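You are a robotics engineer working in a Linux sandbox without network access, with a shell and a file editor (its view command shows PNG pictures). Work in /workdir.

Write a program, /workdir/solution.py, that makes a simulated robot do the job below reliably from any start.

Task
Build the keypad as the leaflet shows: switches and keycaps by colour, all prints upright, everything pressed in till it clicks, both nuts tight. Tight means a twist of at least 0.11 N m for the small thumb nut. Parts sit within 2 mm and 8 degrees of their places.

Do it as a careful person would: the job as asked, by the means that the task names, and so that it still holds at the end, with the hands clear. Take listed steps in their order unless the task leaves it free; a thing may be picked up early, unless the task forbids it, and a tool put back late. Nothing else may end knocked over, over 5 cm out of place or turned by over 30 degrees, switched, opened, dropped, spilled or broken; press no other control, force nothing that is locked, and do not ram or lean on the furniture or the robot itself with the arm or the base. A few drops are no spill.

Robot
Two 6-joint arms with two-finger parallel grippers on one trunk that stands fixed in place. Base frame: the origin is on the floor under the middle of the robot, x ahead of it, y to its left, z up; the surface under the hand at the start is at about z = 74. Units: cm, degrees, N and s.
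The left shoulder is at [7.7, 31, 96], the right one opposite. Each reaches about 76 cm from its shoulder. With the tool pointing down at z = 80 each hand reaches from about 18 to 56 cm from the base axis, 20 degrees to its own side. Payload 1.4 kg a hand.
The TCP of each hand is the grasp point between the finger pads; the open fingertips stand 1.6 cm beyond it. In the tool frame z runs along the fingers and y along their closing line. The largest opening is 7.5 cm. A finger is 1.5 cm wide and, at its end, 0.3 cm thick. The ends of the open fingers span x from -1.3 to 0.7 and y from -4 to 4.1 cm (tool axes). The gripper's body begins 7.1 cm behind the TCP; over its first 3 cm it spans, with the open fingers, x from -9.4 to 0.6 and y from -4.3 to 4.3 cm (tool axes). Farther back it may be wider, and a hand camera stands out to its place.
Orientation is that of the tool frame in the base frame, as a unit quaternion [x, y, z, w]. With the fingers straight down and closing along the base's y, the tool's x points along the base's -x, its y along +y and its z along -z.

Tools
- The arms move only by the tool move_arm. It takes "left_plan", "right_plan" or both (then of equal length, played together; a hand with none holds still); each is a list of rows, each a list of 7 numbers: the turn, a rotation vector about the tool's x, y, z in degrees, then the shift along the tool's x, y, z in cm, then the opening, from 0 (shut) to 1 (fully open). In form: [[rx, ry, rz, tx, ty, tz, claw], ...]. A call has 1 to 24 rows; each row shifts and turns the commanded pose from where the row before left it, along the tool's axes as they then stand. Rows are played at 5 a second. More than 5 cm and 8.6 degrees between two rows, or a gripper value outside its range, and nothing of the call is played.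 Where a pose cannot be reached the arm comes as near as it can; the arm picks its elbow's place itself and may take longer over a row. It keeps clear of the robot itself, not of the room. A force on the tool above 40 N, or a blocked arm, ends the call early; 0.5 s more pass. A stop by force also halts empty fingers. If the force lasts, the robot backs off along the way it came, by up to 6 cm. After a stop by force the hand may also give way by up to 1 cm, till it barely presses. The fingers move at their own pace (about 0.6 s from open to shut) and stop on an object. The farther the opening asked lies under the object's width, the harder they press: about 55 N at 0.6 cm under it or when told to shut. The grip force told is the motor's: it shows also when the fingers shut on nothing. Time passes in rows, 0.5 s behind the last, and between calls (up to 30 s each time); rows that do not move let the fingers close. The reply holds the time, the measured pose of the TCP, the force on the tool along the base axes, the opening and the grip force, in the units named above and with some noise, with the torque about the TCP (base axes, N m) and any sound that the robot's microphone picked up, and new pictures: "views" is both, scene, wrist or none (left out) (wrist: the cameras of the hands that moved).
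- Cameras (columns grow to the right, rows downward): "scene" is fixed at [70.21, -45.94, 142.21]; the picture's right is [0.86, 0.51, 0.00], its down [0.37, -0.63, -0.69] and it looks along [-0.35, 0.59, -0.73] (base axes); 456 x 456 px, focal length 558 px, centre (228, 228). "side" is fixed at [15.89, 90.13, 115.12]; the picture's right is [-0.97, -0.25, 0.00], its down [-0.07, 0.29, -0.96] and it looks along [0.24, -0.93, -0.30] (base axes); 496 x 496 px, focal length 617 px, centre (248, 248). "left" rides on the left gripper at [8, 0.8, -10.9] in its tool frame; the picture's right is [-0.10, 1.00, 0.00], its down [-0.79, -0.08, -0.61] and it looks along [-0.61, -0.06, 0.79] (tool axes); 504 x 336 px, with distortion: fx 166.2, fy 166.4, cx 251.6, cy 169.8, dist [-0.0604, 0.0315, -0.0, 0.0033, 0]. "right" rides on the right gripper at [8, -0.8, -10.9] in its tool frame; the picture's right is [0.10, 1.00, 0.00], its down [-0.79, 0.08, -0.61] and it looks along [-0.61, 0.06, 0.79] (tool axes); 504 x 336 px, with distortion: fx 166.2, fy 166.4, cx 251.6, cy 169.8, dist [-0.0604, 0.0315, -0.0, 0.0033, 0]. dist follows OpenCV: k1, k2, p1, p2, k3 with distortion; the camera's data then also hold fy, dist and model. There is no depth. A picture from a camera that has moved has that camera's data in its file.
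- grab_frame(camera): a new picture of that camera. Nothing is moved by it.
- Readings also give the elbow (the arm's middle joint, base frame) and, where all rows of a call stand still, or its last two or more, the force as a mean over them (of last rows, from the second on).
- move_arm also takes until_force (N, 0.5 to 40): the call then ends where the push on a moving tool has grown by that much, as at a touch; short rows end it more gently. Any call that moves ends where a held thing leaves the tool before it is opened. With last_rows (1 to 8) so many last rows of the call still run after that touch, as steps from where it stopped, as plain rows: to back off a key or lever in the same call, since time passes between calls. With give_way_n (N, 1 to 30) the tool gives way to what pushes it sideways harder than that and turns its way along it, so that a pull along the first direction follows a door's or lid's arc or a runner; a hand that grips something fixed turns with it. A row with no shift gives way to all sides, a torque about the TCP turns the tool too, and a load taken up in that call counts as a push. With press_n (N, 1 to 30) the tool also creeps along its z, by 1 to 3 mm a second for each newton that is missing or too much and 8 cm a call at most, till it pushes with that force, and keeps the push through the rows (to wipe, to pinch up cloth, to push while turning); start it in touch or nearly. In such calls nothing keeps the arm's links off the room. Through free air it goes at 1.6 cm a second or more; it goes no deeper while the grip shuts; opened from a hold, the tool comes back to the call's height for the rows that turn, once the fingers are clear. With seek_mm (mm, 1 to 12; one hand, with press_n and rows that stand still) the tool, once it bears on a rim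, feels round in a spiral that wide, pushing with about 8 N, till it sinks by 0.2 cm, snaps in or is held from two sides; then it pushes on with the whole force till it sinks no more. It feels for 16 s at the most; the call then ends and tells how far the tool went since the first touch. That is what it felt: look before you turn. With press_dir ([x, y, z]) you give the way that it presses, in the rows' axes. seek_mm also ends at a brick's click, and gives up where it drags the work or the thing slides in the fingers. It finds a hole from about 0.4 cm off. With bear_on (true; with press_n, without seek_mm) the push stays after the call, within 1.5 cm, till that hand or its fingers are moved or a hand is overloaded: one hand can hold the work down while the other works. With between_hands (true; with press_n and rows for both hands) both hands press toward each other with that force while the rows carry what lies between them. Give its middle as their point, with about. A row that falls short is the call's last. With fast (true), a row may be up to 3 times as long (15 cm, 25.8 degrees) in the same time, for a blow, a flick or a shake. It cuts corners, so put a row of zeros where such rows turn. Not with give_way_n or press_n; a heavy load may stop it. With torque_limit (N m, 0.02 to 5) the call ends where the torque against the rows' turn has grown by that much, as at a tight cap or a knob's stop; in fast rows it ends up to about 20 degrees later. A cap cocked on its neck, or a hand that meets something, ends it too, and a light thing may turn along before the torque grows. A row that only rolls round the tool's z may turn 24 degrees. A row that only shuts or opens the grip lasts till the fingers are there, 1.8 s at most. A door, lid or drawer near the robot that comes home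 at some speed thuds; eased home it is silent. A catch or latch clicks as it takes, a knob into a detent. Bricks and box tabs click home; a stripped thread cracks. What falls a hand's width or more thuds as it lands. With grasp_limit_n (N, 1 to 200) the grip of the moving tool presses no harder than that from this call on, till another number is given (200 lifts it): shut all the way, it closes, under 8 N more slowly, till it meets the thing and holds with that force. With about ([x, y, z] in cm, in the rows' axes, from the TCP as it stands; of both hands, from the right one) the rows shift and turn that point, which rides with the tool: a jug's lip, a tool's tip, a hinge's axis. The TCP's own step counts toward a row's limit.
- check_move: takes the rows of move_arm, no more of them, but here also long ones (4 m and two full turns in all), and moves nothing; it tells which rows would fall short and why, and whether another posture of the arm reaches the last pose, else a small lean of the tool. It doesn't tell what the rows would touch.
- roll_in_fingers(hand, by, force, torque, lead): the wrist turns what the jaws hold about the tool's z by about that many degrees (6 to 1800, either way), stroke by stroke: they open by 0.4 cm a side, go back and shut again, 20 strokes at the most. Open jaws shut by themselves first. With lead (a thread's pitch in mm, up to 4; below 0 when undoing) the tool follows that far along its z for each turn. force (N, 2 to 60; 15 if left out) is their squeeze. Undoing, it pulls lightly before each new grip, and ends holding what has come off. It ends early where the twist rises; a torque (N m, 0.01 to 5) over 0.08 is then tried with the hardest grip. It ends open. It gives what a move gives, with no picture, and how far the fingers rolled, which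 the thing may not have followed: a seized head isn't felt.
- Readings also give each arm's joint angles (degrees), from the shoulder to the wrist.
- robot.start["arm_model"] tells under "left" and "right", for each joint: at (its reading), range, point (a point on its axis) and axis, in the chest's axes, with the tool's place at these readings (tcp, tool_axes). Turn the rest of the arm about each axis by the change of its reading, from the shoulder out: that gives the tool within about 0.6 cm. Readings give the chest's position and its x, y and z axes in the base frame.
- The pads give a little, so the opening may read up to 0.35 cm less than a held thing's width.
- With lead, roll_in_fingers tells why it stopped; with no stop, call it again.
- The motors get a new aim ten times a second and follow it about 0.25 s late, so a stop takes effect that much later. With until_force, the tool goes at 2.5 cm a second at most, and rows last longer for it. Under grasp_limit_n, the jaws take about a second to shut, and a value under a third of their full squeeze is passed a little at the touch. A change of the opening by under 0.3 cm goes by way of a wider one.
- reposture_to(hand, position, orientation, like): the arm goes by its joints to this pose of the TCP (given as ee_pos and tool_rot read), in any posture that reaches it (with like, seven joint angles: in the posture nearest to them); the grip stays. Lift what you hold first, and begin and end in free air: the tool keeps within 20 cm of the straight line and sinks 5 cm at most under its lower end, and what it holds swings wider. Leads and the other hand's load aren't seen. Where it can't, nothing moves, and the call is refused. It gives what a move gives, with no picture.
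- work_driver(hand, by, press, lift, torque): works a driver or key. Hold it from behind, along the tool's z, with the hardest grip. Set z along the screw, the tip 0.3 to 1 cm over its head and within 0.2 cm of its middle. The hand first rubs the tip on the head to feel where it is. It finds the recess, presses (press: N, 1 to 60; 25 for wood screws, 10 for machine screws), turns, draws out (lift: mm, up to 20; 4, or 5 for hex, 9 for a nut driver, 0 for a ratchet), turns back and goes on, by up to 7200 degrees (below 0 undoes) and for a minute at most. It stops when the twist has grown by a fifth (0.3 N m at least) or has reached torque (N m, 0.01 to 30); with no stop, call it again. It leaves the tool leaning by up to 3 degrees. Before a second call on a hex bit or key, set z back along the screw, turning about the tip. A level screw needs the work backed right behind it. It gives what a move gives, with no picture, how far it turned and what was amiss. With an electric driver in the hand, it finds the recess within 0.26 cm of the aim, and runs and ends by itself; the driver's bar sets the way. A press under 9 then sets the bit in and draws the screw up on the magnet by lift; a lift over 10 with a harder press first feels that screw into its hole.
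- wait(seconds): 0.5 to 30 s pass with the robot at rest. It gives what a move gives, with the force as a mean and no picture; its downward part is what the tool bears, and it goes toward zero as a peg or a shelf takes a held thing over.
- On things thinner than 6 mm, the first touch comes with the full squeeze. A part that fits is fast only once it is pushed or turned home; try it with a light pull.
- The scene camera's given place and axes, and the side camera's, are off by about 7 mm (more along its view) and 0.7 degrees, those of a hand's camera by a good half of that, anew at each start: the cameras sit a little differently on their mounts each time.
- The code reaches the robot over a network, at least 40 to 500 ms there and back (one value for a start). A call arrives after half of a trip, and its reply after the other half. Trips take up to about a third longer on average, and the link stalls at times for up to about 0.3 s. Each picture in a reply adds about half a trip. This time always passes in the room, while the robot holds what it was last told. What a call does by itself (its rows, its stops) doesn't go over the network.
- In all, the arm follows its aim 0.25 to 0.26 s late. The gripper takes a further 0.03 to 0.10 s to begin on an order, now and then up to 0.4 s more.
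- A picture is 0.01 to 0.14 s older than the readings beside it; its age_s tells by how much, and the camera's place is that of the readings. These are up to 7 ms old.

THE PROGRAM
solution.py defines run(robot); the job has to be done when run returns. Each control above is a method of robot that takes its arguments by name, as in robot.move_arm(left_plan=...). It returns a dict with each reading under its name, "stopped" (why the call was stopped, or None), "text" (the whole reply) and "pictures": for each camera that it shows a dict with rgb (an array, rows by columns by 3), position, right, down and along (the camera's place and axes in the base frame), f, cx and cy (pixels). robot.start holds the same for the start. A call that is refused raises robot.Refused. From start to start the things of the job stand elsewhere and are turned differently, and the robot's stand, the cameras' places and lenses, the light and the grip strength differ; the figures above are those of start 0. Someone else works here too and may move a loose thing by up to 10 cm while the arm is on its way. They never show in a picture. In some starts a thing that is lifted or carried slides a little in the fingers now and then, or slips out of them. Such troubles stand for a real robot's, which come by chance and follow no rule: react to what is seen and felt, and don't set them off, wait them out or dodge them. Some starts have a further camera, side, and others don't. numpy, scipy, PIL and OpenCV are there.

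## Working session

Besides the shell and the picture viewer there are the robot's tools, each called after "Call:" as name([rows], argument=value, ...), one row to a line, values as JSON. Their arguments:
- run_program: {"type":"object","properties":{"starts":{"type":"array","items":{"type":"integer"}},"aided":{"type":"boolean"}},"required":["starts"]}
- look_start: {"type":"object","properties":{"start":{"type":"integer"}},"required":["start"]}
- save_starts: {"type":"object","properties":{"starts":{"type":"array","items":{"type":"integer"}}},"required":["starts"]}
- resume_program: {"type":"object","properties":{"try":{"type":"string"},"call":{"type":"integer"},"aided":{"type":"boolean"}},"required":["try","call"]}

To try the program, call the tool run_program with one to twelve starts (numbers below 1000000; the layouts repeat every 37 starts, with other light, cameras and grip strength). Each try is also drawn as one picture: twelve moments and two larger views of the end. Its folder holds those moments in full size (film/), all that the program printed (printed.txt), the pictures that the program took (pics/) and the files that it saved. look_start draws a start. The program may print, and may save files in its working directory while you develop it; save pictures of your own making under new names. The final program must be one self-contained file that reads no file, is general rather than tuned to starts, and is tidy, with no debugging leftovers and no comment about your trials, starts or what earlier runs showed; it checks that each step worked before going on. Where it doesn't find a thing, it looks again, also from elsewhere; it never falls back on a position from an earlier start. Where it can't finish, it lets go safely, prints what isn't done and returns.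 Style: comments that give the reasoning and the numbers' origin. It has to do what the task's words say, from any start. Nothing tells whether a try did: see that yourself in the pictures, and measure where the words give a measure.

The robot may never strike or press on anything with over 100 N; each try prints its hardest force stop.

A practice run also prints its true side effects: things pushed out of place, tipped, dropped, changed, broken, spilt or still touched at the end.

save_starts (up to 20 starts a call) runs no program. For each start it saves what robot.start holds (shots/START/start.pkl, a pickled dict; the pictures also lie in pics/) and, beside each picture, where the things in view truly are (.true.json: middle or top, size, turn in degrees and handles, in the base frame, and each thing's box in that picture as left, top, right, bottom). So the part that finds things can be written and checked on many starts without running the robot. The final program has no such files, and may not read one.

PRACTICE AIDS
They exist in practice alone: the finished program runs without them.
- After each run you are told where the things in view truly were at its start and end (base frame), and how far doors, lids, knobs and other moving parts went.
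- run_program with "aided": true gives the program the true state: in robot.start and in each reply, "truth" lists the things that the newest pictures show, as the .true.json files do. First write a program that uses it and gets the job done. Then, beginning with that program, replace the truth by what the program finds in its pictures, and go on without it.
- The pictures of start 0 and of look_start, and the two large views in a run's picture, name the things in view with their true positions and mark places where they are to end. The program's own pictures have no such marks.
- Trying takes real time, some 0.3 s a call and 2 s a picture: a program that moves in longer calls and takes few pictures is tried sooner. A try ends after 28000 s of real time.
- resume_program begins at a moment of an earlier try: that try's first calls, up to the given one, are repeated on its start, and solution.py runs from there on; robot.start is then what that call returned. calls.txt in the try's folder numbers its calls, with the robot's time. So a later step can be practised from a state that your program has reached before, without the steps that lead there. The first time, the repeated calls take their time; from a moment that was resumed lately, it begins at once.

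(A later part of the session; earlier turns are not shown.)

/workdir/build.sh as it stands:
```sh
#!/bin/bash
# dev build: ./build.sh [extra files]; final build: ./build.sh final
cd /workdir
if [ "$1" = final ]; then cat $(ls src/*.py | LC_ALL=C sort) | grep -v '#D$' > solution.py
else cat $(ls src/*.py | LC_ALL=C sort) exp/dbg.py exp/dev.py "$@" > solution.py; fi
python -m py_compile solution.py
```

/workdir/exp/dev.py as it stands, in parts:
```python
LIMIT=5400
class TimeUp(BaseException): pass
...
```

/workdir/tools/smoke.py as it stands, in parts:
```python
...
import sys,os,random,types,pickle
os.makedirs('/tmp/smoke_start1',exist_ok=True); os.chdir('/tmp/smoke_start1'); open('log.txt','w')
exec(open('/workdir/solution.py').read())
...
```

```bash
cd /workdir; cat src/g_plan.py; cat src/fb_terrain.py
```

```text
# ---------------------------------------------------------------- choosing a grasp

# Where the jaws take a part. x, y, tips: the place of the fingertips in its frame, high enough to clear
# the plate. length, width: what the jaws span along its x and y. step: degrees between the ways
# they may close on it. side: how far they are tipped about its x.
Handle = namedtuple('Handle', 'tips length width step x y side', defaults=(0, 0, 0))
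# symmetry: the least turn that makes no difference. rim, seat: the height of its foot above the table
# when it just misses its place, and when it is in. play: by how much it may be off and still go in.
Spec = namedtuple('Spec', 'handle symmetry rim seat play')
SPECS = {'board': Spec(Handle(-0.17, 16.8, 5.6, 180), 360, 3.25, 1.77, 0.10),
         'plate': Spec(Handle(0.0, 16.8, 5.6, 180), 360, 3.25, 2.0, 0.10),
         'nut': Spec(Handle(0.25, 1.6, 1.6, 30), 30, 3.32, 2.9, 0.06),
         'display': Spec(Handle(0.75, 3.9, 1.85, 90), 360, 2.42, 1.97, 0.07),
         'controller': Spec(Handle(0.75, 3.4, 1.75, 90), 360, 2.42, 1.97, 0.06),
         'switch': Spec(Handle(0.6, 1.55, 1.55, 90), 90, 2.42, 1.97, 0.09),
         'cap': Spec(Handle(0.2, 1.8, 1.8, 90), 360, 3.49, 3.1, 0.08),
         'knob': Spec(Handle(0.6, 1.95, 1.95, 30), 30, 3.93, 2.9, 0.10)}
LEANS = (0, 8, -8, 16, -16, 24, -24, 32, -32, 39)       # at more than that the hand meets the table
HOVER = 2.5             # the hand looks from so far above a grasp
SPARE, RELEASE = 1.4, 0.9       # it opens so much wider than a part to take it, and to let it go


class Stray(Thing):
    """A part that lies tipped over, or loose on the keypad. Its pose is that of a level frame under its
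    middle, with y along the most level of its own axes. `lie` is its own pose in that frame."""

    def __init__(self, kind, colour, pose):
        handle = SPECS[kind].handle
        if not SYMMETRY[kind]:
            pose = pose * Pose(R=about_z(np.degrees(np.arctan2(pose.R[2, 1], pose.R[2, 0]))))
        axis = np.argmin(abs(pose.R[2, :2]))
        level = Pose(pose.p, about_z(np.degrees(np.arctan2(-pose.R[0, axis], pose.R[1, axis]))))
        corners = (level.inv() * pose)(SHAPES[kind].corners())
        low, high = corners.min(0), corners.max(0)
        super().__init__(kind, level * Pose([*(low + high)[:2] / 2, low[2]]), colour)
        self.lie = self.pose.inv() * pose
        self.shape = self.shape.at(self.lie)
        sizes = (handle.width, handle.length) if axis == 0 else (handle.length, handle.width)
        self.handles = [Handle(tips, *sizes, 90 if abs(pose.R[2, 2]) > 0.9 else 180) for tips in (0.25, 0.5, 0.75)]


def handles(kind):
    """A small part is held by its middle, a long one also off it. Where that is out of reach, the board
    can be lifted by a shaft and the plate with the jaws tipped, which is good for carrying only."""
    middle = SPECS[kind].handle
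    if kind == 'board':
        return [middle._replace(x=x) for x in (0, -4, 4)] + [Handle(0.85, 0.6, 0.6, 30, x, y) for x, y in SHAFTS]
    if kind == 'plate':
        return [middle._replace(x=x, side=side) for x in (0, -4, 4) for side in (0, -8, 8, -16, 16)]
    return [middle]


def hand_points(opening):
    """Points on the fingers, the gripper's body (from the task) and the camera, in tool axes."""
    outline = np.vstack([np.linspace(a, b, 4, endpoint=False) for a, b in zip(FINGER, FINGER[1:])])
    outline = np.vstack([outline, outline[outline[:, 0] < 0] + [0, 0.25, 0], outline * [1, 0, 1]])
    body = [(x, y, -7.1) for x in np.linspace(-9.4, 0.6, 8) for y in np.linspace(-4.3, 4.3, 7)]
    camera = [(x, y, -9.0) for x in (4, 6, 8, 10) for y in (-2.5, 0, 2.5)]
    return np.vstack([finger(outline, opening, -1), finger(outline, opening, 1), body, camera])


def gap(points, shape):
    """The least distance from the points to a shape's bodies (a lower bound; below 0 inside)."""
    return min(((points @ normals.T - offsets).max(1).min() for normals, offsets, _ in shape.bodies), default=9.0)


class Grasp:
    """A way to hold a part by a handle: the jaws are turned by `heading` about the part's upright,
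    and lean by `lean` about their closing line. `tool` is their pose in the part's frame."""

    def __init__(self, arm, handle, heading, lean):
        self.arm, self.handle, self.heading, self.lean = arm, handle, heading, lean
        self.key, self.rough = (arm, handle, lean, heading), bool(handle.y or handle.side)
        self.width = handle.width if heading % 180 == 0 else handle.length
        self.opening = min(FULL_OPENING, self.width + SPARE)
        R = about_x(handle.side) @ about_z(heading) @ about_y(-lean) @ DOWN
        # The tip's middle is at tool x = 0.15; a lean brings one of its corners, 0.55 off, down.
        # With the jaws tipped, the higher finger still has to reach the part's foot.
        height = handle.tips + abs(np.sin(np.radians([lean, handle.side]))) @ [0.55, -self.width / 2]
        self.tool = Pose([handle.x, handle.y, height] - R @ [0.15, 0, TIP], R)

    def shortfall(self, pose):
        """By how much the table keeps the fingers off their place, with the part at a pose."""
        return max(0, TABLE - (pose * self.tool)(hand_points(self.width + 0.5))[:, 2].min())

    def at(self, pose):
        return (pose * self.tool).raised(self.shortfall(pose))

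    def blind(self, pose):
        """Does the robot's body hide the part from the hand's camera?"""
        tool = pose * self.tool
        return SLAB.hides(tool.p[None], tool.raised(HOVER)(self.arm.mount.p))[0]


class Planner:
    """Weighs the ways to carry one part to its place, by a cost in which 1 is a slight drawback."""

    def __init__(self, bench, thing):
        self.bench, self.terrain, self.thing = bench, bench.terrain, thing
        self.others = [other for other in bench.world.things if other is not thing]
        self.spec, self.long = SPECS[thing.kind], thing.kind in LONG_PARTS
        self.verdicts, self.neighbours = {}, {}

    def around(self, pose):
        """The shape of the other things near a pose."""
        if pose not in self.neighbours:
            self.neighbours[pose] = joined(t.shape.hiding().at(t.pose) for t in self.others
                                           if norm(t.pose.p - pose.p) < 8 + 9 * self.long + 9 * (t.kind in LONG_PARTS))
        return self.neighbours[pose]

    def strain(self, grasp, pose, spares=(SPARE,), room=0.15):
        """How awkward a grasp is with the part at a pose. spares: by how much the jaws get wider than
        the part. room: how far the hand is to stay from other things."""
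        tool = grasp.at(pose)
        points = tool(np.vstack([hand_points(grasp.width + spare) for spare in spares]))
        bound, likely = self.terrain.depths(points[points[:, 2] > TABLE + 0.05])
        if likely.max() > 2:
            return np.inf
        read, joints = grasp.arm.solve(tool.raised(HOVER))
        if joints is None or abs(joints[5]) > 112 or joints[2] < 20:
            return np.inf
        body = body_room(read.raised(-HOVER))
        if body < -0.3:
            return np.inf
        # Each term: how far something falls below what is comfortable, in units of a slight drawback.
        lacks = [(60 - joints[2]) / 20, (abs(joints[5]) - 85) / 25, (1.0 - body) / 0.4, grasp.shortfall(pose) / 0.07,
                 (room - gap(points, self.around(pose))) / 0.1, (likely.max() - 1) / 0.4, (min(bound.max(), 5) - 1) / 2.5]
        return np.sum(np.maximum(lacks, 0) ** 2) + 25 * np.mean(bound > 0) + 3 * grasp.blind(pose)

    def allowed(self, grasp, pose):
        key = grasp, pose
        if key not in self.verdicts:
            tool = grasp.at(pose)
            self.verdicts[key] = grasp.arm.solve(tool)[0] and self.bench.allows(grasp.arm, tool.raised(HOVER), tool)
        return self.verdicts[key]

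    def options(self, pose, placing):
        """(cost, grasp) of all that reaches the part at a pose, the cheapest first. A lean costs, above all
        in placing, as it flattens the camera's view and lets the wrist give way. The keys stand too close
        for a finger between them, so there the jaws close across the row."""
        found, margins = [], ((0, RELEASE), 0.15 if self.long else 0.3) if placing else ()
        for arm, handle, lean in product(self.bench.arms, handles(self.thing.kind), LEANS):
            for heading in range(0, 360, 180 if placing and self.thing.kind in ('switch', 'cap') else handle.step):
                grasp = Grasp(arm, handle, heading, lean)
                if norm((pose(grasp.tool.p) - arm.shoulder)[:2]) < 56 + lean / 3 and not (placing and grasp.rough):
                    cost = self.strain(grasp, pose, *margins) + abs(handle.x) / 5 + abs(handle.side) / 8 \
                        + (1 if placing else 0.3) * ((lean / 20) ** 2 + abs(lean) / 40)
                    found.append((cost + 2 * self.thing.failures.count(grasp.key), grasp))
        return sorted((option for option in found if option[0] < np.inf), key=lambda option: option[0])

    def spots(self, *arms):
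        """(cost, pose) of places to set the part down, handy for these arms. There is seldom room
        for a long part on the table, but it can lie across the keypad, above all the small ones."""
        places = self.terrain.points[::4, ::4, 0].reshape(-1, 3).astype(float)
        cost = sum(((np.hypot(*(places - arm.shoulder)[:, :2].T) - 38) / 6) ** 2 for arm in arms) \
            + (np.maximum(0, 32 - places[:, 0]) / 4) ** 2 + (np.maximum(0, abs(places[:, 1]) - 22) / 4) ** 2
        size = np.array([self.spec.handle.length, self.spec.handle.width, 0]) / 2
        outline = size * [(x, y, 0) for x in np.linspace(-1, 1, 13) for y in (-1, 0, 1)]
        found, free = [], self.terrain.free(self.others)
        for yaw in range(0, 360, 30):
            room = free[self.terrain.cells(places[:, None] + outline @ about_z(yaw).T)].min(1)
            total = cost + np.where(room > 0.5, (np.maximum(0, 2.6 - room) / 0.6) ** 2, np.inf)
            found += [(0.2 * total[k], standing(*places[k, :2], yaw)) for k in np.argsort(total)[:2] if total[k] < np.inf]
        if self.long and self.bench.pad in self.others:
            for yaw in (70, 90, 110, 250, 270, 290):
                pose = self.bench.pad.pose * standing(0, 0, yaw, self.spec.seat - 0.1)
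                found.append(((min(0, gap(pose.raised(0.2)(outline), self.around(pose))) / 0.1) ** 2, pose))
        return found

    def spot(self, grasp):
        """Where best to set the part down from a grasp."""
        spots = [(cost + self.strain(grasp, pose), pose) for cost, pose in self.spots(grasp.arm)]
        return next((pose for cost, pose in sorted(spots, key=lambda spot: spot[0])
                     if cost < np.inf and self.allowed(grasp, pose)), None)

    def detours(self, picks, places):
        """Plans in which the part is set down once and taken anew."""
        def best(options, spot):
            return sorted(((cost + self.strain(grasp, spot), grasp) for cost, grasp in options), key=lambda o: o[0])[:2]
        n = 40 if self.long else 5
        return [(cost + s + t, a, b, spot) for cost, spot in self.spots(picks[0][1].arm, places[0][1].arm)
                for (s, a), (t, b) in product(best(picks[:n], spot), best(places[:n], spot))]

    def righting(self, failures):
        """(grasp, pose) to pick a stray up and set it down. The jaws lean one way to take it and the other
        way to let go, which turns it by up to 71 degrees; it falls the rest. From its back it takes two rounds."""
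        stray, plans = self.thing, []
        wanted = max(0, stray.lie.tilt - 90) if stray.lie.tilt > 150 else 0
        for arm, handle, lean in product(self.bench.arms, stray.handles, LEANS):
            for heading in range(0, 360, handle.step):
                a = Grasp(arm, handle, heading, lean)
                cost = self.strain(a, stray.pose) + 3 * handle.tips + 0.3 * (lean / 20) ** 2 + 5 * failures.count((arm, lean))
                for b in (Grasp(arm, handle, heading, other) for other in LEANS if cost < np.inf):
                    tilt = (b.tool * a.tool.inv() * stray.lie).tilt
                    plans.append((cost + 0.3 * (b.lean / 20) ** 2 + ((tilt - wanted) / 12) ** 2, a, b))
        for cost, a, b in sorted(plans, key=lambda plan: plan[0])[:40]:
            spot = self.allowed(a, stray.pose) and self.spot(b)
            if spot:
                pose = spot * b.tool * a.tool.inv()
                say('  right', stray.name, 'cost', float(cost), a.arm.name, a.heading, a.handle.tips, a.lean, b.lean, 'tilt', stray.lie.tilt, '->', (pose * stray.lie).tilt)  #D
                return a, pose.raised(max(b.shortfall(spot), TABLE - pose(stray.shape.corners())[:, 2].min()))
        raise Trouble(f'no hand can take up the {stray.name}')

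    def plan(self, target):
        """(grasp, pose, final): how to pick the part up, where to put it, and whether that is the target.
        The pose may differ from the target by a turn that the part's symmetry allows."""
        source = self.thing.upright
        picks, places = self.options(source, False), self.options(target, True)
        plans = [(s + t, a, b, None) for s, a in picks for t, b in places
                 if a.key[:3] == b.key[:3] and (a.heading - b.heading) % self.spec.symmetry == 0]
        extra = 5 if self.long else 2.5         # what a detour costs
        if picks and places and min([plan[0] for plan in plans] + [np.inf]) > picks[0][0] + places[0][0] + extra - 1:
            plans += [(cost + extra, *rest) for cost, *rest in self.detours(picks, places)]
        for cost, a, b, spot in sorted(plans, key=lambda plan: plan[0])[:60]:
            if cost < np.inf and self.allowed(a, source) and self.allowed(b, target) \
                    and (not spot or self.allowed(a, spot) and self.allowed(b, spot)):
                say('  plan', self.thing.name, 'cost', float(cost), a.arm.name, a.heading, a.lean, tuple(a.handle)[4:], 'direct' if not spot else ('via', ps(spot), b.arm.name, b.heading, b.lean, b.handle.x))  #D
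                return a, spot or target * Pose(R=about_z(b.heading - a.heading)), not spot
        self.thing.sure = False
        raise Trouble(f'no hand can bring the {self.thing.name} to its place')


# ---------------------------------------------------------------- room for the hands

class Terrain:
    """An upper bound on the height of all that stands on the table, known or not.
    A point is free when some picture shows the bare table, or a known thing, behind it."""

    STEP = 0.4
    LEVELS = TABLE + np.array([0, 0.7, 1.4, 2.2, 3, 4, 5.5, 7, 9, 11])
    TALL = TABLE + 25

    def __init__(self):
        x, y = (np.arange(a, a + n * CELL, self.STEP) for a, n in zip(CORNER, CELLS))
        self.points = np.stack(np.meshgrid(x, y, self.LEVELS, indexing='ij'), -1).astype(np.float32)
        self.votes = np.zeros(self.points.shape[:3], np.float32)
        self.bound = self.likely = self.roof = np.full(self.votes.shape[:2], TABLE + 9)
        self.edge = CORNER[0]
        self.vacant = np.zeros(self.bound.shape, bool)      # where nothing foreign stood, at one time at least

    def carve(self, shot, things):
        """Let a picture vote. Shaded white passes for the table at times, so it takes a fifth of the
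        votes to free a point. What lies behind a known thing gets no vote."""
        tint = tints(cv2.blur(shot.colours, (3, 3)))
        bare = (np.hypot(tint[..., 0], tint[..., 1]) < 0.05) & (abs(tint[..., 2] + 0.15) < 0.3)
        floor = np.where(bare, TABLE, self.TALL).astype(np.float32)     # per pixel: down to where its ray is free
        for corners in sorted((t.pose(c) for t in things for _, _, c in t.shape.bodies), key=lambda c: c[:, 2].max()):
            if shot.pose.inv()(corners)[:, 2].min() > 2:
                outline = cv2.convexHull(np.round(shot.project(corners)).astype(np.int32))
                cv2.fillConvexPoly(floor, outline, corners[:, 2].max())
                cv2.polylines(floor, [outline], True, corners[:, 2].max(), 3)
        floor = cv2.dilate(floor, np.ones((3, 3)))
        seen = (self.points - shot.pose.p.astype(np.float32)) @ shot.pose.R.astype(np.float32)
        near = (seen[..., 2] > 2) & (np.linalg.norm(seen, axis=3) < 2.6 * (shot.pose.p[2] - self.points[..., 2]))
        u, v = np.clip(np.round(shot.pixels(seen[near])), 0, np.array(floor.shape[::-1]) - 1).astype(int).T
        vote = 4.0 * (floor[v, u] <= self.points[near][:, 2] + 0.01) - (floor[v, u] == self.TALL)
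        self.votes[near] += vote * (shot.clearance[v, u] > 4)
        carved = np.where(self.votes > 0, self.LEVELS, self.TALL).min(2)
        # Short of the table's near edge there is only the robot, which keeps clear of itself.
        self.edge = self.points[np.argmax(np.mean(carved == TABLE, 1) > 0.2), 0, 0, 0]
        self.bound = np.where(self.points[..., 0, 0] < self.edge + 1.5, TABLE, carved)
        self.vacant |= (carved == TABLE) | self.under(t for t in things if t.sure and t.spread is not ANYHOW)
        # Nothing is ever seen behind the leaflet, which leans back: a slope of 58 degrees stands for it.
        inward = self.STEP * ndimage.distance_transform_edt(self.bound > TABLE + 1.5)
        self.likely = np.minimum(self.bound, TABLE + 2 + 1.6 * inward)
        self.roof = ndimage.maximum_filter(np.maximum(self.likely, np.minimum(self.bound, TABLE + 11)), 13)

    def cells(self, points):
        cells = np.clip(np.round((points[..., :2] - CORNER) / self.STEP), 0, np.array(self.bound.shape) - 1)
        return tuple(np.moveaxis(cells.astype(int), -1, 0))

    def depths(self, points):
        """How far each point lies under the bound, and under the likely height."""
        return self.bound[self.cells(points)] - points[:, 2], self.likely[self.cells(points)] - points[:, 2]

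    def under(self, things):
        """Which cells lie under these things?"""
        covered = np.zeros(self.bound.shape, np.uint8)
        for thing in things:
            rows, columns = self.cells(thing.pose(thing.shape.corners()))
            cv2.fillConvexPoly(covered, cv2.convexHull(np.c_[columns, rows].astype(np.int32)), 1)
        return covered > 0

    def free(self, things):
        """How far each cell is from all that is not bare table."""
        taken = (self.bound > TABLE) | (self.points[..., 0, 0] < self.edge + 2) | self.under(things)
        return self.STEP * ndimage.distance_transform_edt(~taken)

    def crowded(self, place):
        """Do tall things stand round a place? Then what looks like a part there may be a bit of them."""
        return np.mean(self.bound[self.cells(circle(*place, 2.4))] > TABLE + 3.5) > 0.3

    def lift(self, points):
        """How far these points of a hand have to rise to pass over everything, with a margin of 2.5 cm
        to the sides and 1.2 cm below. Nothing but the leaflets is taller than 11 cm."""
        return max(0, np.max(self.roof[self.cells(points)] + 1.2 - points[:, 2]))
```

```bash
cd /workdir; sed -i 's/^LIMIT=5400/LIMIT=4800/' exp/dev.py; ./build.sh; sed "s#/tmp/smoke_start1#/tmp/smoke_start2#g" tools/smoke.py > /tmp/smoke2.py; (timeout 110 python tools/smoke.py 5 > /tmp/s1.txt 2>&1 &) ; timeout 110 python /tmp/smoke2.py 6 > /tmp/s2.txt 2>&1; sleep 2; cat /tmp/s1.txt /tmp/s2.txt; grep -c . /tmp/smoke_start1/log.txt /tmp/smoke_start2/log.txt; grep -h -A12 CRASH /tmp/smoke_start?/log.txt | head -40; tail -n2 /tmp/smoke_start?/log.txt
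```

```text
The keypad is built.
/tmp/smoke_start1/log.txt:528
/tmp/smoke_start2/log.txt:562
==> /tmp/smoke_start1/log.txt <==
   poke 8 red cap [0.51 0.61 2.06] F [-0.4  0.2 -0.3] heard: snap [n 1136 t 0 real 59 cpu 59 loose -1]
PART white cap [32.72 -8.87 74.00 yaw 47.3 tilt 0.0] votes [0. 0. 0. 0.] [n 1138 t 0 real 59 cpu 59 loose 0]

==> /tmp/smoke_start2/log.txt <==
   poke 8 knob [-0.96  2.12  2.04] F [-0.9 -0.1 -0.1] heard: snap [n 1181 t 0 real 57 cpu 57 loose -1]
END [n 1183 t 0 real 57 cpu 57 loose 0]
```

Call:
run_program(starts=[1036,1006,1007,1009,1013,1015,1016,1021,1023,1025,1033,1035], aided=false)

```text
start 1036: the program ran to its end; ended at 2791 s after 1493 calls; force stops 0; side effects: keypad cap blue is still touched; picture: runs/035_start1036/film.png
truly, at the start (base frame, cm): keypad base middle [35.6, 3.5, 75.7], turned -77.0 degrees; keypad circuit board middle [23.5, 17.3, 76.2], turned 78.0 degrees; switch plate middle [23.2, -5.3, 75.4], turned -102.0 degrees; small thumb nut middle [50.5, 12.2, 74.5], turned -76.0 degrees; black knob middle [50.2, 3.3, 74.7], turned -159.0 degrees; small thumb nut middle [47.2, -12.4, 74.5], turned -85.0 degrees; black knob middle [53.5, -3.5, 74.7], turned 149.0 degrees; blue display module middle [51.1, -17.5, 74.6], turned -109.0 degrees; purple controller module middle [44.6, -3.9, 74.8], turned 80.0 degrees; blue key switch middle [33.4, 24.7, 74.8], turned -91.0 degrees; blue keycap middle [48.8, -4.4, 74.5], turned -114.0 degrees; green key switch middle [39.0, 21.1, 74.8], turned 74.0 degrees; green keycap middle [40.4, -9.4, 74.5], turned -111.0 degrees; yellow key switch middle [53.9, 17.5, 74.8], turned -115.0 degrees; yellow keycap middle [32.1, -14.7, 74.5], turned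 -105.0 degrees; orange key switch middle [43.0, 11.8, 74.8], turned -71.0 degrees
truly, at the end (base frame, cm): keypad base middle [35.6, 3.5, 75.7], turned -77.0 degrees; keypad circuit board middle [35.6, 3.5, 76.8], turned -77.0 degrees; switch plate middle [35.6, 3.5, 76.2], turned -77.0 degrees; small thumb nut middle [32.5, 10.4, 77.0], turned 110.0 degrees; black knob middle [50.2, 3.3, 74.7], turned -159.0 degrees; small thumb nut middle [35.8, -4.1, 77.0], turned -135.0 degrees; black knob middle [53.5, -3.5, 74.7], turned 149.0 degrees; blue display module middle [36.5, 6.0, 76.6], turned -77.0 degrees; purple controller module middle [37.6, 1.6, 76.8], turned -77.0 degrees; blue key switch middle [33.0, 7.8, 76.7], turned -167.0 degrees; blue keycap middle [32.9, 6.7, 78.0], turned -77.0 degrees; green key switch middle [33.5, 6.0, 76.7], turned 14.0 degrees; green keycap middle [40.4, -9.4, 74.5], turned -111.0 degrees; yellow key switch middle [33.9, 4.1, 76.7], turned -77.0 degrees; yellow keycap middle [32.1, -14.7, 74.5], turned -105.0 degrees; orange key switch middle [34.3, 2.2, 76.7], turned -167.0 degrees
TIME UP

start 1006: the program ran to its end; ended at 2950 s after 2026 calls; force stops 0; side effects: none; picture: runs/035_start1006/film.png
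truly, at the start (base frame, cm): keypad base middle [52.2, 10.1, 75.7], turned 176.0 degrees; keypad circuit board middle [30.9, 19.1, 76.2], turned -66.0 degrees; switch plate middle [53.1, -8.6, 75.3], turned 141.0 degrees; small thumb nut middle [62.1, 25.6, 74.5], turned 144.0 degrees; black knob middle [52.5, 1.9, 74.7], turned 50.0 degrees; small thumb nut middle [51.9, -6.6, 74.6], turned 71.0 degrees; black knob middle [59.6, 17.7, 74.7], turned 128.0 degrees; blue display module middle [47.0, -14.3, 74.6], turned 179.0 degrees; purple controller module middle [33.4, 28.0, 74.8], turned -162.0 degrees; blue key switch middle [43.4, 28.3, 74.8], turned -89.0 degrees; blue keycap middle [39.2, -0.7, 74.5], turned -5.0 degrees; green key switch middle [38.5, 18.0, 74.8], turned -108.0 degrees; green keycap middle [46.6, -4.1, 74.5], turned -71.0 degrees; yellow key switch middle [63.8, 18.7, 74.8], turned -49.0 degrees; yellow keycap middle [46.7, 2.3, 74.5], turned -69.0 degrees; orange key switch middle [43.2, 22.3, 74.8], turned -68.0 degrees
truly, at the end (base frame, cm): keypad base middle [52.2, 10.2, 75.7], turned 176.0 degrees; keypad circuit board middle [52.2, 10.3, 76.8], turned 176.0 degrees; switch plate middle [52.1, 10.3, 76.2], turned 176.0 degrees; small thumb nut middle [59.7, 11.2, 77.0], turned 77.0 degrees; black knob middle [58.1, 8.4, 77.7], turned 17.0 degrees; small thumb nut middle [44.9, 12.2, 77.0], turned 86.0 degrees; black knob middle [46.1, 9.1, 77.7], turned 33.0 degrees; blue display module middle [54.3, 8.6, 76.6], turned 176.0 degrees; purple controller module middle [49.8, 8.9, 76.8], turned 177.0 degrees; blue key switch middle [57.0, 11.4, 76.7], turned -94.0 degrees; blue keycap middle [57.0, 11.4, 77.7], turned 177.0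 degrees; green key switch middle [55.1, 11.6, 76.7], turned -2.0 degrees; green keycap middle [55.1, 11.6, 77.7], turned 177.0 degrees; yellow key switch middle [53.2, 11.7, 76.7], turned 86.0 degrees; yellow keycap middle [53.2, 11.7, 77.7], turned 176.0 degrees; orange key switch middle [51.3, 11.8, 76.7], turned -4.0 degrees
TIME UP

start 1007: the program ran to its end; ended at 1239 s after 822 calls; force stops 0; side effects: none; picture: runs/035_start1007/film.png
truly, at the start (base frame, cm): keypad base middle [42.0, 6.9, 75.7], turned -85.0 degrees; keypad circuit board middle [29.0, 18.3, 76.2], turned -90.0 degrees; switch plate middle [28.3, -6.9, 75.4], turned -86.0 degrees; small thumb nut middle [56.5, 24.2, 74.5], turned 45.0 degrees; black knob middle [23.0, 16.6, 74.7], turned 112.0 degrees; small thumb nut middle [58.2, -17.0, 74.5], turned 173.0 degrees; black knob middle [52.8, 11.1, 74.7], turned 81.0 degrees; blue display module middle [30.6, 6.1, 74.6], turned 69.0 degrees; purple controller module middle [53.7, 2.8, 74.8], turned -1.0 degrees; blue key switch middle [52.4, 26.1, 74.8], turned -102.0 degrees; blue keycap middle [50.2, -2.0, 74.5], turned 27.0 degrees; green key switch middle [34.8, 15.3, 74.8], turned -172.0 degrees; green keycap middle [48.8, 4.7, 74.5], turned -84.0 degrees; yellow key switch middle [48.2, 23.5, 74.8], turned -68.0 degrees; yellow keycap middle [35.3, 3.1, 74.5], turned -105.0 degrees; orange key switch middle [36.6, 19.3, 74.8], turned -139.0 degrees
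truly, at the end (base frame, cm): keypad base middle [42.0, 7.0, 75.7], turned -85.0 degrees; keypad circuit board middle [42.0, 7.0, 76.8], turned -85.0 degrees; switch plate middle [42.0, 7.0, 76.2], turned -85.0 degrees; small thumb nut middle [39.9, 14.2, 77.0], turned -142.0 degrees; black knob middle [43.9, 1.2, 77.7], turned -62.0 degrees; small thumb nut middle [41.1, -0.5, 77.0], turned 102.0 degrees; black knob middle [43.0, 13.1, 77.7], turned -64.0 degrees; blue display module middle [43.3, 9.3, 76.6], turned -86.0 degrees; purple controller module middle [43.6, 4.8, 76.8], turned -85.0 degrees; blue key switch middle [40.1, 11.6, 76.7], turned 95.0 degrees; blue keycap middle [40.1, 11.6, 77.7], turned -87.0 degrees; green key switch middle [40.2, 9.8, 76.7], turned 95.0 degrees; green keycap middle [40.2, 9.8, 77.7], turned -87.0 degrees; yellow key switch middle [40.4, 7.9, 76.7], turned -175.0 degrees; yellow keycap middle [40.4, 7.9, 77.7], turned -83.0 degrees; orange key switch middle [40.5, 6.0, 76.7], turned 94.0 degrees
The keypad is built.

start 1009: the program ran to its end; ended at 1772 s after 1097 calls; force stops 0; side effects: none; picture: runs/035_start1009/film.png
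truly, at the start (base frame, cm): keypad base middle [47.1, 8.7, 75.7], turned -90.0 degrees; keypad circuit board middle [30.1, 22.9, 76.1], turned -88.0 degrees; switch plate middle [32.3, -4.0, 75.4], turned -89.0 degrees; small thumb nut middle [59.9, 26.0, 74.5], turned -100.0 degrees; black knob middle [57.1, 29.9, 74.7], turned -1.0 degrees; small thumb nut middle [55.2, -2.7, 74.5], turned -63.0 degrees; black knob middle [56.6, 8.9, 74.7], turned 93.0 degrees; blue display module middle [39.9, 25.1, 74.6], turned -91.0 degrees; purple controller module middle [62.3, 11.2, 74.8], turned -57.0 degrees; blue key switch middle [57.8, 21.0, 74.8], turned -166.0 degrees; blue keycap middle [40.0, 3.0, 74.5], turned -69.0 degrees; green key switch middle [41.1, 16.7, 74.8], turned 26.0 degrees; green keycap middle [60.8, 1.8, 74.5], turned -43.0 degrees; yellow key switch middle [44.7, 28.9, 74.8], turned -13.0 degrees; yellow keycap middle [44.2, -4.7, 74.5], turned 111.0 degrees; orange key switch middle [48.8, 20.4, 74.8], turned -85.0 degrees
truly, at the end (base frame, cm): keypad base middle [47.1, 8.7, 75.7], turned -90.0 degrees; keypad circuit board middle [47.0, 8.7, 76.8], turned -90.0 degrees; switch plate middle [47.0, 8.7, 76.2], turned -90.0 degrees; small thumb nut middle [45.5, 1.3, 77.0], turned 133.0 degrees; black knob middle [48.5, 2.7, 77.7], turned -33.0 degrees; small thumb nut middle [45.6, 16.1, 77.0], turned -53.0 degrees; black knob middle [48.6, 14.7, 77.7], turned 32.0 degrees; blue display module middle [48.6, 10.9, 76.6], turned -90.0 degrees; purple controller module middle [48.5, 6.4, 76.8], turned -90.0 degrees; blue key switch middle [45.6, 13.5, 76.7], turned 90.0 degrees; blue keycap middle [45.6, 13.5, 77.7], turned -93.0 degrees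; green key switch middle [45.6, 11.6, 76.7], turned -91.0 degrees; green keycap middle [45.6, 11.6, 77.7], turned -91.0 degrees; yellow key switch middle [45.6, 9.7, 76.7], turned -91.0 degrees; yellow keycap middle [45.6, 9.7, 77.7], turned -92.0 degrees; orange key switch middle [45.5, 7.8, 76.7], turned -91.0 degrees
The keypad is built.

start 1013: the program ran to its end; ended at 1489 s after 979 calls; force stops 0; side effects: none; picture: runs/035_start1013/film.png
truly, at the start (base frame, cm): keypad base middle [38.8, -8.9, 75.7], turned -92.0 degrees; keypad circuit board middle [37.1, -24.2, 76.1], turned 176.0 degrees; switch plate middle [22.7, 1.4, 75.4], turned -106.0 degrees; small thumb nut middle [53.3, 10.0, 74.5], turned -149.0 degrees; black knob middle [46.3, 7.9, 74.7], turned -69.0 degrees; small thumb nut middle [54.3, -31.0, 74.5], turned 1.0 degrees; black knob middle [31.1, -4.5, 74.7], turned 135.0 degrees; blue display module middle [47.2, -10.1, 74.6], turned -35.0 degrees; purple controller module middle [48.6, -15.9, 74.8], turned 17.0 degrees; blue key switch middle [41.3, 3.6, 74.8], turned -65.0 degrees; blue keycap middle [42.3, -20.7, 74.5], turned -98.0 degrees; green key switch middle [31.8, 8.2, 74.8], turned -97.0 degrees; green keycap middle [37.0, -20.7, 74.5], turned -82.0 degrees; yellow key switch middle [34.2, 13.8, 74.8], turned -44.0 degrees; yellow keycap middle [31.7, -20.7, 74.5], turned -92.0 degrees; orange key switch middle [36.8, 2.8, 74.8], turned -100.0 degrees
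truly, at the end (base frame, cm): keypad base middle [38.7, -9.0, 75.7], turned -93.0 degrees; keypad circuit board middle [38.7, -9.0, 76.8], turned -92.0 degrees; switch plate middle [38.7, -9.0, 76.2], turned -92.0 degrees; small thumb nut middle [37.6, -1.5, 77.0], turned -153.0 degrees; black knob middle [40.0, -15.0, 77.7], turned -129.0 degrees; small thumb nut middle [36.9, -16.3, 77.0], turned -7.0 degrees; black knob middle [40.5, -3.0, 77.7], turned 105.0 degrees; blue display module middle [40.3, -6.8, 76.6], turned -92.0 degrees; purple controller module middle [40.1, -11.3, 76.8], turned -93.0 degrees; blue key switch middle [37.4, -4.1, 76.7], turned 177.0 degrees; blue keycap middle [37.4, -4.1, 77.7], turned -93.0 degrees; green key switch middle [37.3, -6.0, 76.7], turned -2.0 degrees; green keycap middle [37.3, -6.0, 77.7], turned -92.0 degrees; yellow key switch middle [37.3, -7.9, 76.7], turned -92.0 degrees; yellow keycap middle [37.3, -7.9, 77.7], turned -90.0 degrees; orange key switch middle [37.2, -9.8, 76.7], turned -91.0 degrees
The keypad is built.

start 1015: the program ran to its end; ended at 1399 s after 906 calls; force stops 0; side effects: none; picture: runs/035_start1015/film.png
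truly, at the start (base frame, cm): keypad base middle [37.2, 12.2, 75.7], turned -87.0 degrees; keypad circuit board middle [23.1, 25.8, 76.2], turned -91.0 degrees; switch plate middle [24.2, -2.1, 75.2], turned 88.0 degrees; small thumb nut middle [41.8, 30.5, 74.5], turned 53.0 degrees; black knob middle [50.8, 30.3, 74.7], turned 25.0 degrees; small thumb nut middle [46.1, -6.2, 74.5], turned -139.0 degrees; black knob middle [26.3, 11.3, 74.7], turned 103.0 degrees; blue display module middle [50.3, 6.1, 74.6], turned -163.0 degrees; purple controller module middle [51.4, 15.4, 74.8], turned -9.0 degrees; blue key switch middle [37.4, 33.7, 74.8], turned 3.0 degrees; blue keycap middle [43.9, 11.2, 74.5], turned 104.0 degrees; green key switch middle [29.7, 22.5, 74.8], turned 171.0 degrees; green keycap middle [43.2, 0.7, 74.5], turned -86.0 degrees; yellow key switch middle [53.5, 25.2, 74.8], turned -175.0 degrees; yellow keycap middle [36.3, 0.5, 74.5], turned -96.0 degrees; orange key switch middle [29.9, 27.4, 74.8], turned -32.0 degrees
truly, at the end (base frame, cm): keypad base middle [37.1, 12.2, 75.7], turned -87.0 degrees; keypad circuit board middle [37.1, 12.2, 76.8], turned -87.0 degrees; switch plate middle [37.2, 12.2, 76.2], turned -87.0 degrees; small thumb nut middle [35.2, 19.5, 77.0], turned -132.0 degrees; black knob middle [39.0, 6.3, 77.7], turned -60.0 degrees; small thumb nut middle [36.1, 4.8, 77.0], turned -180.0 degrees; black knob middle [38.3, 18.3, 77.7], turned 18.0 degrees; blue display module middle [38.5, 14.5, 76.6], turned -87.0 degrees; purple controller module middle [38.8, 10.0, 76.8], turned -87.0 degrees; blue key switch middle [35.4, 16.9, 76.7], turned -87.0 degrees; blue keycap middle [35.4, 16.9, 77.7], turned -86.0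 degrees; green key switch middle [35.5, 15.0, 76.7], turned 93.0 degrees; green keycap middle [35.5, 15.0, 77.7], turned -87.0 degrees; yellow key switch middle [35.6, 13.1, 76.7], turned 92.0 degrees; yellow keycap middle [35.6, 13.1, 77.7], turned -87.0 degrees; orange key switch middle [35.7, 11.2, 76.7], turned -176.0 degrees
The keypad is built.

start 1016: the program ran to its end; ended at 1607 s after 985 calls; force stops 0; side effects: none; picture: runs/035_start1016/film.png
truly, at the start (base frame, cm): keypad base middle [39.8, 8.7, 75.7], turned -102.0 degrees; keypad circuit board middle [28.6, 14.8, 76.2], turned -90.0 degrees; switch plate middle [50.8, -9.3, 74.2], turned 173.0 degrees; small thumb nut middle [57.3, 29.9, 74.5], turned -123.0 degrees; black knob middle [44.7, 25.9, 74.7], turned -46.0 degrees; small thumb nut middle [53.1, -5.8, 74.5], turned -72.0 degrees; black knob middle [47.1, 18.9, 74.7], turned -14.0 degrees; blue display module middle [54.8, 6.1, 74.6], turned 97.0 degrees; purple controller module middle [51.1, 15.0, 74.8], turned -179.0 degrees; blue key switch middle [31.6, 26.1, 74.8], turned 128.0 degrees; blue keycap middle [48.1, 4.6, 74.5], turned -72.0 degrees; green key switch middle [37.2, 23.0, 74.8], turned -129.0 degrees; green keycap middle [40.2, -5.8, 74.5], turned -4.0 degrees; yellow key switch middle [53.5, 29.4, 74.8], turned -30.0 degrees; yellow keycap middle [35.7, -6.6, 74.5], turned 140.0 degrees; orange key switch middle [43.0, 21.5, 74.8], turned -87.0 degrees
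truly, at the end (base frame, cm): keypad base middle [39.7, 8.7, 75.7], turned -101.0 degrees; keypad circuit board middle [39.7, 8.8, 76.8], turned -102.0 degrees; switch plate middle [39.7, 8.8, 76.2], turned -102.0 degrees; small thumb nut middle [36.8, 1.8, 77.0], turned -168.0 degrees; black knob middle [39.9, 2.6, 77.7], turned -150.0 degrees; small thumb nut middle [39.7, 16.3, 77.0], turned -52.0 degrees; black knob middle [42.4, 14.4, 77.7], turned -117.0 degrees; blue display module middle [41.6, 10.6, 76.6], turned -102.0 degrees; purple controller module middle [40.7, 6.2, 76.8], turned -102.0 degrees; blue key switch middle [39.2, 13.8, 76.7], turned -12.0 degrees; blue keycap middle [39.2, 13.8, 77.7], turned -103.0 degrees; green key switch middle [38.8, 11.9, 76.7], turned 168.0 degrees; green keycap middle [38.8, 11.9, 77.7], turned -102.0 degrees; yellow key switch middle [38.4, 10.0, 76.7], turned 168.0 degrees; yellow keycap middle [38.4, 10.0, 77.7], turned -102.0 degrees; orange key switch middle [38.0, 8.2, 76.7], turned 168.0 degrees
The keypad is built.

start 1021: the program ran to its end; ended at 1338 s after 897 calls; force stops 0; side effects: none; picture: runs/035_start1021/film.png
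truly, at the start (base frame, cm): keypad base middle [36.0, 12.8, 75.7], turned -90.0 degrees; keypad circuit board middle [19.6, 23.8, 75.8], turned 103.0 degrees; switch plate middle [25.2, -1.2, 75.2], turned -105.0 degrees; small thumb nut middle [50.0, 25.1, 74.5], turned 36.0 degrees; black knob middle [50.4, 19.6, 74.7], turned 19.0 degrees; small thumb nut middle [59.2, -6.2, 74.5], turned -93.0 degrees; black knob middle [50.7, -6.1, 74.7], turned 173.0 degrees; blue display module middle [50.0, 10.9, 74.6], turned 140.0 degrees; purple controller module middle [42.6, 11.3, 74.8], turned -96.0 degrees; blue key switch middle [37.1, 29.5, 74.8], turned 152.0 degrees; blue keycap middle [47.5, 0.3, 74.5], turned 84.0 degrees; green key switch middle [29.9, 24.8, 74.8], turned -81.0 degrees; green keycap middle [39.5, 0.1, 74.5], turned -40.0 degrees; yellow key switch middle [35.7, 34.8, 74.8], turned -38.0 degrees; yellow keycap middle [32.9, 0.8, 74.5], turned -79.0 degrees; orange key switch middle [30.3, 20.3, 74.8], turned -22.0 degrees
truly, at the end (base frame, cm): keypad base middle [36.0, 12.8, 75.7], turned -90.0 degrees; keypad circuit board middle [36.0, 12.8, 76.8], turned -90.0 degrees; switch plate middle [36.0, 12.8, 76.2], turned -90.0 degrees; small thumb nut middle [34.5, 5.4, 77.0], turned 178.0 degrees; black knob middle [37.4, 18.8, 77.7], turned 18.0 degrees; small thumb nut middle [34.5, 20.2, 77.0], turned 149.0 degrees; black knob middle [37.5, 6.8, 77.7], turned 25.0 degrees; blue display module middle [37.5, 15.0, 76.6], turned -90.0 degrees; purple controller module middle [37.5, 10.5, 76.8], turned -89.0 degrees; blue key switch middle [34.4, 17.5, 76.7], turned 1.0 degrees; blue keycap middle [34.4, 17.5, 77.7], turned -93.0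 degrees; green key switch middle [34.4, 15.6, 76.7], turned -89.0 degrees; green keycap middle [34.4, 15.6, 77.7], turned -88.0 degrees; yellow key switch middle [34.5, 13.7, 76.7], turned -89.0 degrees; yellow keycap middle [34.5, 13.7, 77.7], turned -90.0 degrees; orange key switch middle [34.5, 11.8, 76.7], turned -179.0 degrees
The keypad is built.

start 1023: the program ran to its end; ended at 1896 s after 957 calls; force stops 0; side effects: none; picture: runs/035_start1023/film.png
truly, at the start (base frame, cm): keypad base middle [36.0, -2.2, 75.7], turned -90.0 degrees; keypad circuit board middle [20.6, -0.4, 76.2], turned 117.0 degrees; switch plate middle [42.9, -18.1, 75.1], turned 170.0 degrees; small thumb nut middle [42.0, 16.9, 74.5], turned -145.0 degrees; black knob middle [42.8, 4.6, 74.7], turned -126.0 degrees; small thumb nut middle [46.1, -17.3, 74.6], turned -101.0 degrees; black knob middle [48.8, 17.0, 74.7], turned -76.0 degrees; blue display module middle [43.5, -0.8, 74.6], turned 121.0 degrees; purple controller module middle [51.7, -6.0, 74.8], turned -177.0 degrees; blue key switch middle [30.5, 18.5, 74.8], turned -2.0 degrees; blue keycap middle [42.4, -10.9, 74.5], turned 118.0 degrees; green key switch middle [37.6, 16.1, 74.8], turned -45.0 degrees; green keycap middle [30.3, -16.2, 74.5], turned -59.0 degrees; yellow key switch middle [37.0, 19.9, 74.8], turned 143.0 degrees; yellow keycap middle [27.3, -0.9, 74.5], turned 70.0 degrees; orange key switch middle [47.2, 4.8, 74.8], turned 35.0 degrees
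truly, at the end (base frame, cm): keypad base middle [36.0, -2.2, 75.7], turned -90.0 degrees; keypad circuit board middle [36.0, -2.2, 76.8], turned -90.0 degrees; switch plate middle [36.0, -2.2, 76.2], turned -90.0 degrees; small thumb nut middle [34.5, 5.2, 77.0], turned 165.0 degrees; black knob middle [37.5, 3.8, 77.7], turned 108.0 degrees; small thumb nut middle [34.4, -9.6, 77.0], turned -112.0 degrees; black knob middle [37.5, -8.2, 77.7], turned 101.0 degrees; blue display module middle [37.5, 0.0, 76.6], turned -90.0 degrees; purple controller module middle [37.5, -4.5, 76.8], turned -90.0 degrees; blue key switch middle [34.5, 2.6, 76.7], turned -90.0 degrees; blue keycap middle [34.5, 2.6, 77.7], turned -89.0 degrees; green key switch middle [34.5, 0.7, 76.7], turned -179.0 degrees; green keycap middle [34.5, 0.7, 77.7], turned -90.0 degrees; yellow key switch middle [34.5, -1.2, 76.7], turned 90.0 degrees; yellow keycap middle [34.5, -1.2, 77.7], turned -92.0 degrees; orange key switch middle [34.5, -3.1, 76.7], turned -90.0 degrees
The keypad is built.

start 1025: the program ran to its end; ended at 1431 s after 942 calls; force stops 0; side effects: none; picture: runs/035_start1025/film.png
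truly, at the start (base frame, cm): keypad base middle [41.0, 7.8, 75.7], turned -90.0 degrees; keypad circuit board middle [30.5, 15.5, 76.0], turned 97.0 degrees; switch plate middle [27.8, -4.5, 75.4], turned -118.0 degrees; small thumb nut middle [55.1, 30.0, 74.5], turned -70.0 degrees; black knob middle [29.3, 30.0, 74.7], turned -125.0 degrees; small thumb nut middle [51.3, -11.4, 74.5], turned -150.0 degrees; black knob middle [51.4, 4.9, 74.7], turned -101.0 degrees; blue display module middle [50.9, 13.0, 74.6], turned 134.0 degrees; purple controller module middle [46.7, 5.7, 74.8], turned -95.0 degrees; blue key switch middle [55.1, 23.0, 74.8], turned -72.0 degrees; blue keycap middle [56.4, -4.0, 74.5], turned 33.0 degrees; green key switch middle [42.3, 26.0, 74.8], turned -130.0 degrees; green keycap middle [49.0, -0.1, 74.5], turned 67.0 degrees; yellow key switch middle [48.5, 17.9, 74.8], turned -79.0 degrees; yellow keycap middle [33.9, -7.2, 74.5], turned 162.0 degrees; orange key switch middle [40.0, 19.9, 74.8], turned -72.0 degrees
truly, at the end (base frame, cm): keypad base middle [40.8, 7.7, 75.7], turned -90.0 degrees; keypad circuit board middle [40.9, 7.7, 76.8], turned -90.0 degrees; switch plate middle [40.9, 7.7, 76.2], turned -90.0 degrees; small thumb nut middle [39.3, 0.3, 77.0], turned 161.0 degrees; black knob middle [42.3, 1.7, 77.7], turned 146.0 degrees; small thumb nut middle [39.3, 15.1, 77.0], turned -122.0 degrees; black knob middle [42.4, 13.7, 77.7], turned -69.0 degrees; blue display module middle [42.4, 9.9, 76.6], turned -90.0 degrees; purple controller module middle [42.4, 5.4, 76.8], turned -90.0 degrees; blue key switch middle [39.4, 12.5, 76.7], turned 90.0 degrees; blue keycap middle [39.4, 12.5, 77.7], turned -91.0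 degrees; green key switch middle [39.4, 10.6, 76.7], turned 180.0 degrees; green keycap middle [39.4, 10.6, 77.7], turned -91.0 degrees; yellow key switch middle [39.4, 8.7, 76.7], turned 180.0 degrees; yellow keycap middle [39.4, 8.7, 77.7], turned -90.0 degrees; orange key switch middle [39.4, 6.8, 76.7], turned -180.0 degrees
The keypad is built.

start 1033: the program ran to its end; ended at 3113 s after 2206 calls; force stops 1, the hardest at 40 N; side effects: cluster guide tipped; cluster guide was pushed out of place; picture: runs/035_start1033/film.png
truly, at the start (base frame, cm): keypad base middle [44.8, -1.2, 75.7], turned 105.0 degrees; keypad circuit board middle [57.0, 1.2, 75.0], turned -86.0 degrees; switch plate middle [32.4, -12.1, 75.4], turned -85.0 degrees; small thumb nut middle [55.9, 16.1, 74.5], turned -53.0 degrees; black knob middle [28.8, -0.7, 74.7], turned -6.0 degrees; small thumb nut middle [52.6, -24.2, 74.5], turned -141.0 degrees; black knob middle [60.8, -23.3, 74.7], turned 2.0 degrees; blue display module middle [63.5, 4.5, 74.6], turned 71.0 degrees; purple controller module middle [63.2, 19.7, 74.8], turned 20.0 degrees; blue key switch middle [38.7, 19.8, 74.8], turned -99.0 degrees; blue keycap middle [57.9, -16.8, 74.5], turned 89.0 degrees; green key switch middle [33.6, -0.9, 74.8], turned -80.0 degrees; green keycap middle [56.4, -11.9, 74.5], turned -66.0 degrees; yellow key switch middle [51.0, 12.9, 74.8], turned -80.0 degrees; yellow keycap middle [50.7, -15.8, 74.5], turned -2.0 degrees; orange key switch middle [45.6, 12.9, 74.8], turned 34.0 degrees
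truly, at the end (base frame, cm): keypad base middle [44.8, -1.2, 75.7], turned 105.0 degrees; keypad circuit board middle [44.8, -1.2, 76.8], turned 105.0 degrees; switch plate middle [44.8, -1.3, 76.2], turned 105.0 degrees; small thumb nut middle [44.3, 6.3, 77.0], turned 151.0 degrees; black knob middle [41.8, 4.2, 77.7], turned -113.0 degrees; small thumb nut middle [48.1, -8.0, 77.0], turned -18.0 degrees; black knob middle [44.9, -7.4, 77.7], turned 111.0 degrees; blue display module middle [43.9, -3.8, 76.6], turned 105.0 degrees; purple controller module middle [42.7, 0.6, 76.8], turned 105.0 degrees; blue key switch middle [47.4, -5.5, 76.7], turned -165.0 degrees; blue keycap middle [47.4, -5.5, 77.7], turned 106.0 degrees; green key switch middle [47.0, -3.6, 76.7], turned 16.0 degrees; green keycap middle [47.0, -3.6, 77.7], turned 100.0 degrees; yellow key switch middle [46.5, -1.8, 76.7], turned -165.0 degrees; yellow keycap middle [46.5, -1.8, 77.7], turned 106.0 degrees; orange key switch middle [46.0, 0.1, 76.7], turned -75.0 degrees
TIME UP

start 1035: the program ran to its end; ended at 1444 s after 944 calls; force stops 0; side effects: none; picture: runs/035_start1035/film.png
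truly, at the start (base frame, cm): keypad base middle [35.8, 11.8, 75.7], turned -90.0 degrees; keypad circuit board middle [22.5, 25.8, 76.2], turned -97.0 degrees; switch plate middle [40.7, -4.9, 75.3], turned -174.0 degrees; small thumb nut middle [46.6, 24.4, 74.5], turned 37.0 degrees; black knob middle [49.1, 17.0, 74.7], turned 56.0 degrees; small thumb nut middle [44.0, 1.1, 74.5], turned -14.0 degrees; black knob middle [42.6, 10.0, 74.7], turned 33.0 degrees; blue display module middle [44.3, 19.5, 74.6], turned 68.0 degrees; purple controller module middle [29.5, 15.9, 74.8], turned -67.0 degrees; blue key switch middle [36.5, 29.8, 74.8], turned -72.0 degrees; blue keycap middle [47.5, 9.8, 74.5], turned 111.0 degrees; green key switch middle [31.7, 25.0, 74.8], turned -114.0 degrees; green keycap middle [38.0, 0.0, 74.5], turned -159.0 degrees; yellow key switch middle [29.7, 21.1, 74.8], turned 13.0 degrees; yellow keycap middle [18.1, 7.1, 74.5], turned -176.0 degrees; orange key switch middle [24.8, 14.2, 74.8], turned -68.0 degrees
truly, at the end (base frame, cm): keypad base middle [35.8, 11.8, 75.7], turned -90.0 degrees; keypad circuit board middle [35.8, 11.8, 76.8], turned -90.0 degrees; switch plate middle [35.8, 11.8, 76.2], turned -90.0 degrees; small thumb nut middle [34.2, 19.2, 77.0], turned 5.0 degrees; black knob middle [37.3, 5.8, 77.7], turned 28.0 degrees; small thumb nut middle [34.3, 4.4, 77.0], turned -170.0 degrees; black knob middle [37.2, 17.8, 77.7], turned -55.0 degrees; blue display module middle [37.2, 14.0, 76.6], turned -90.0 degrees; purple controller module middle [37.3, 9.5, 76.8], turned -90.0 degrees; blue key switch middle [34.2, 16.5, 76.7], turned -180.0 degrees; blue keycap middle [34.2, 16.5, 77.7], turned -91.0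 degrees; green key switch middle [34.2, 14.6, 76.7], turned 90.0 degrees; green keycap middle [34.2, 14.6, 77.7], turned -91.0 degrees; yellow key switch middle [34.3, 12.7, 76.7], turned -89.0 degrees; yellow keycap middle [34.3, 12.7, 77.7], turned -90.0 degrees; orange keycap middle [34.3, 10.8, 77.7], turned -90.0 degrees
The keypad is built.
```

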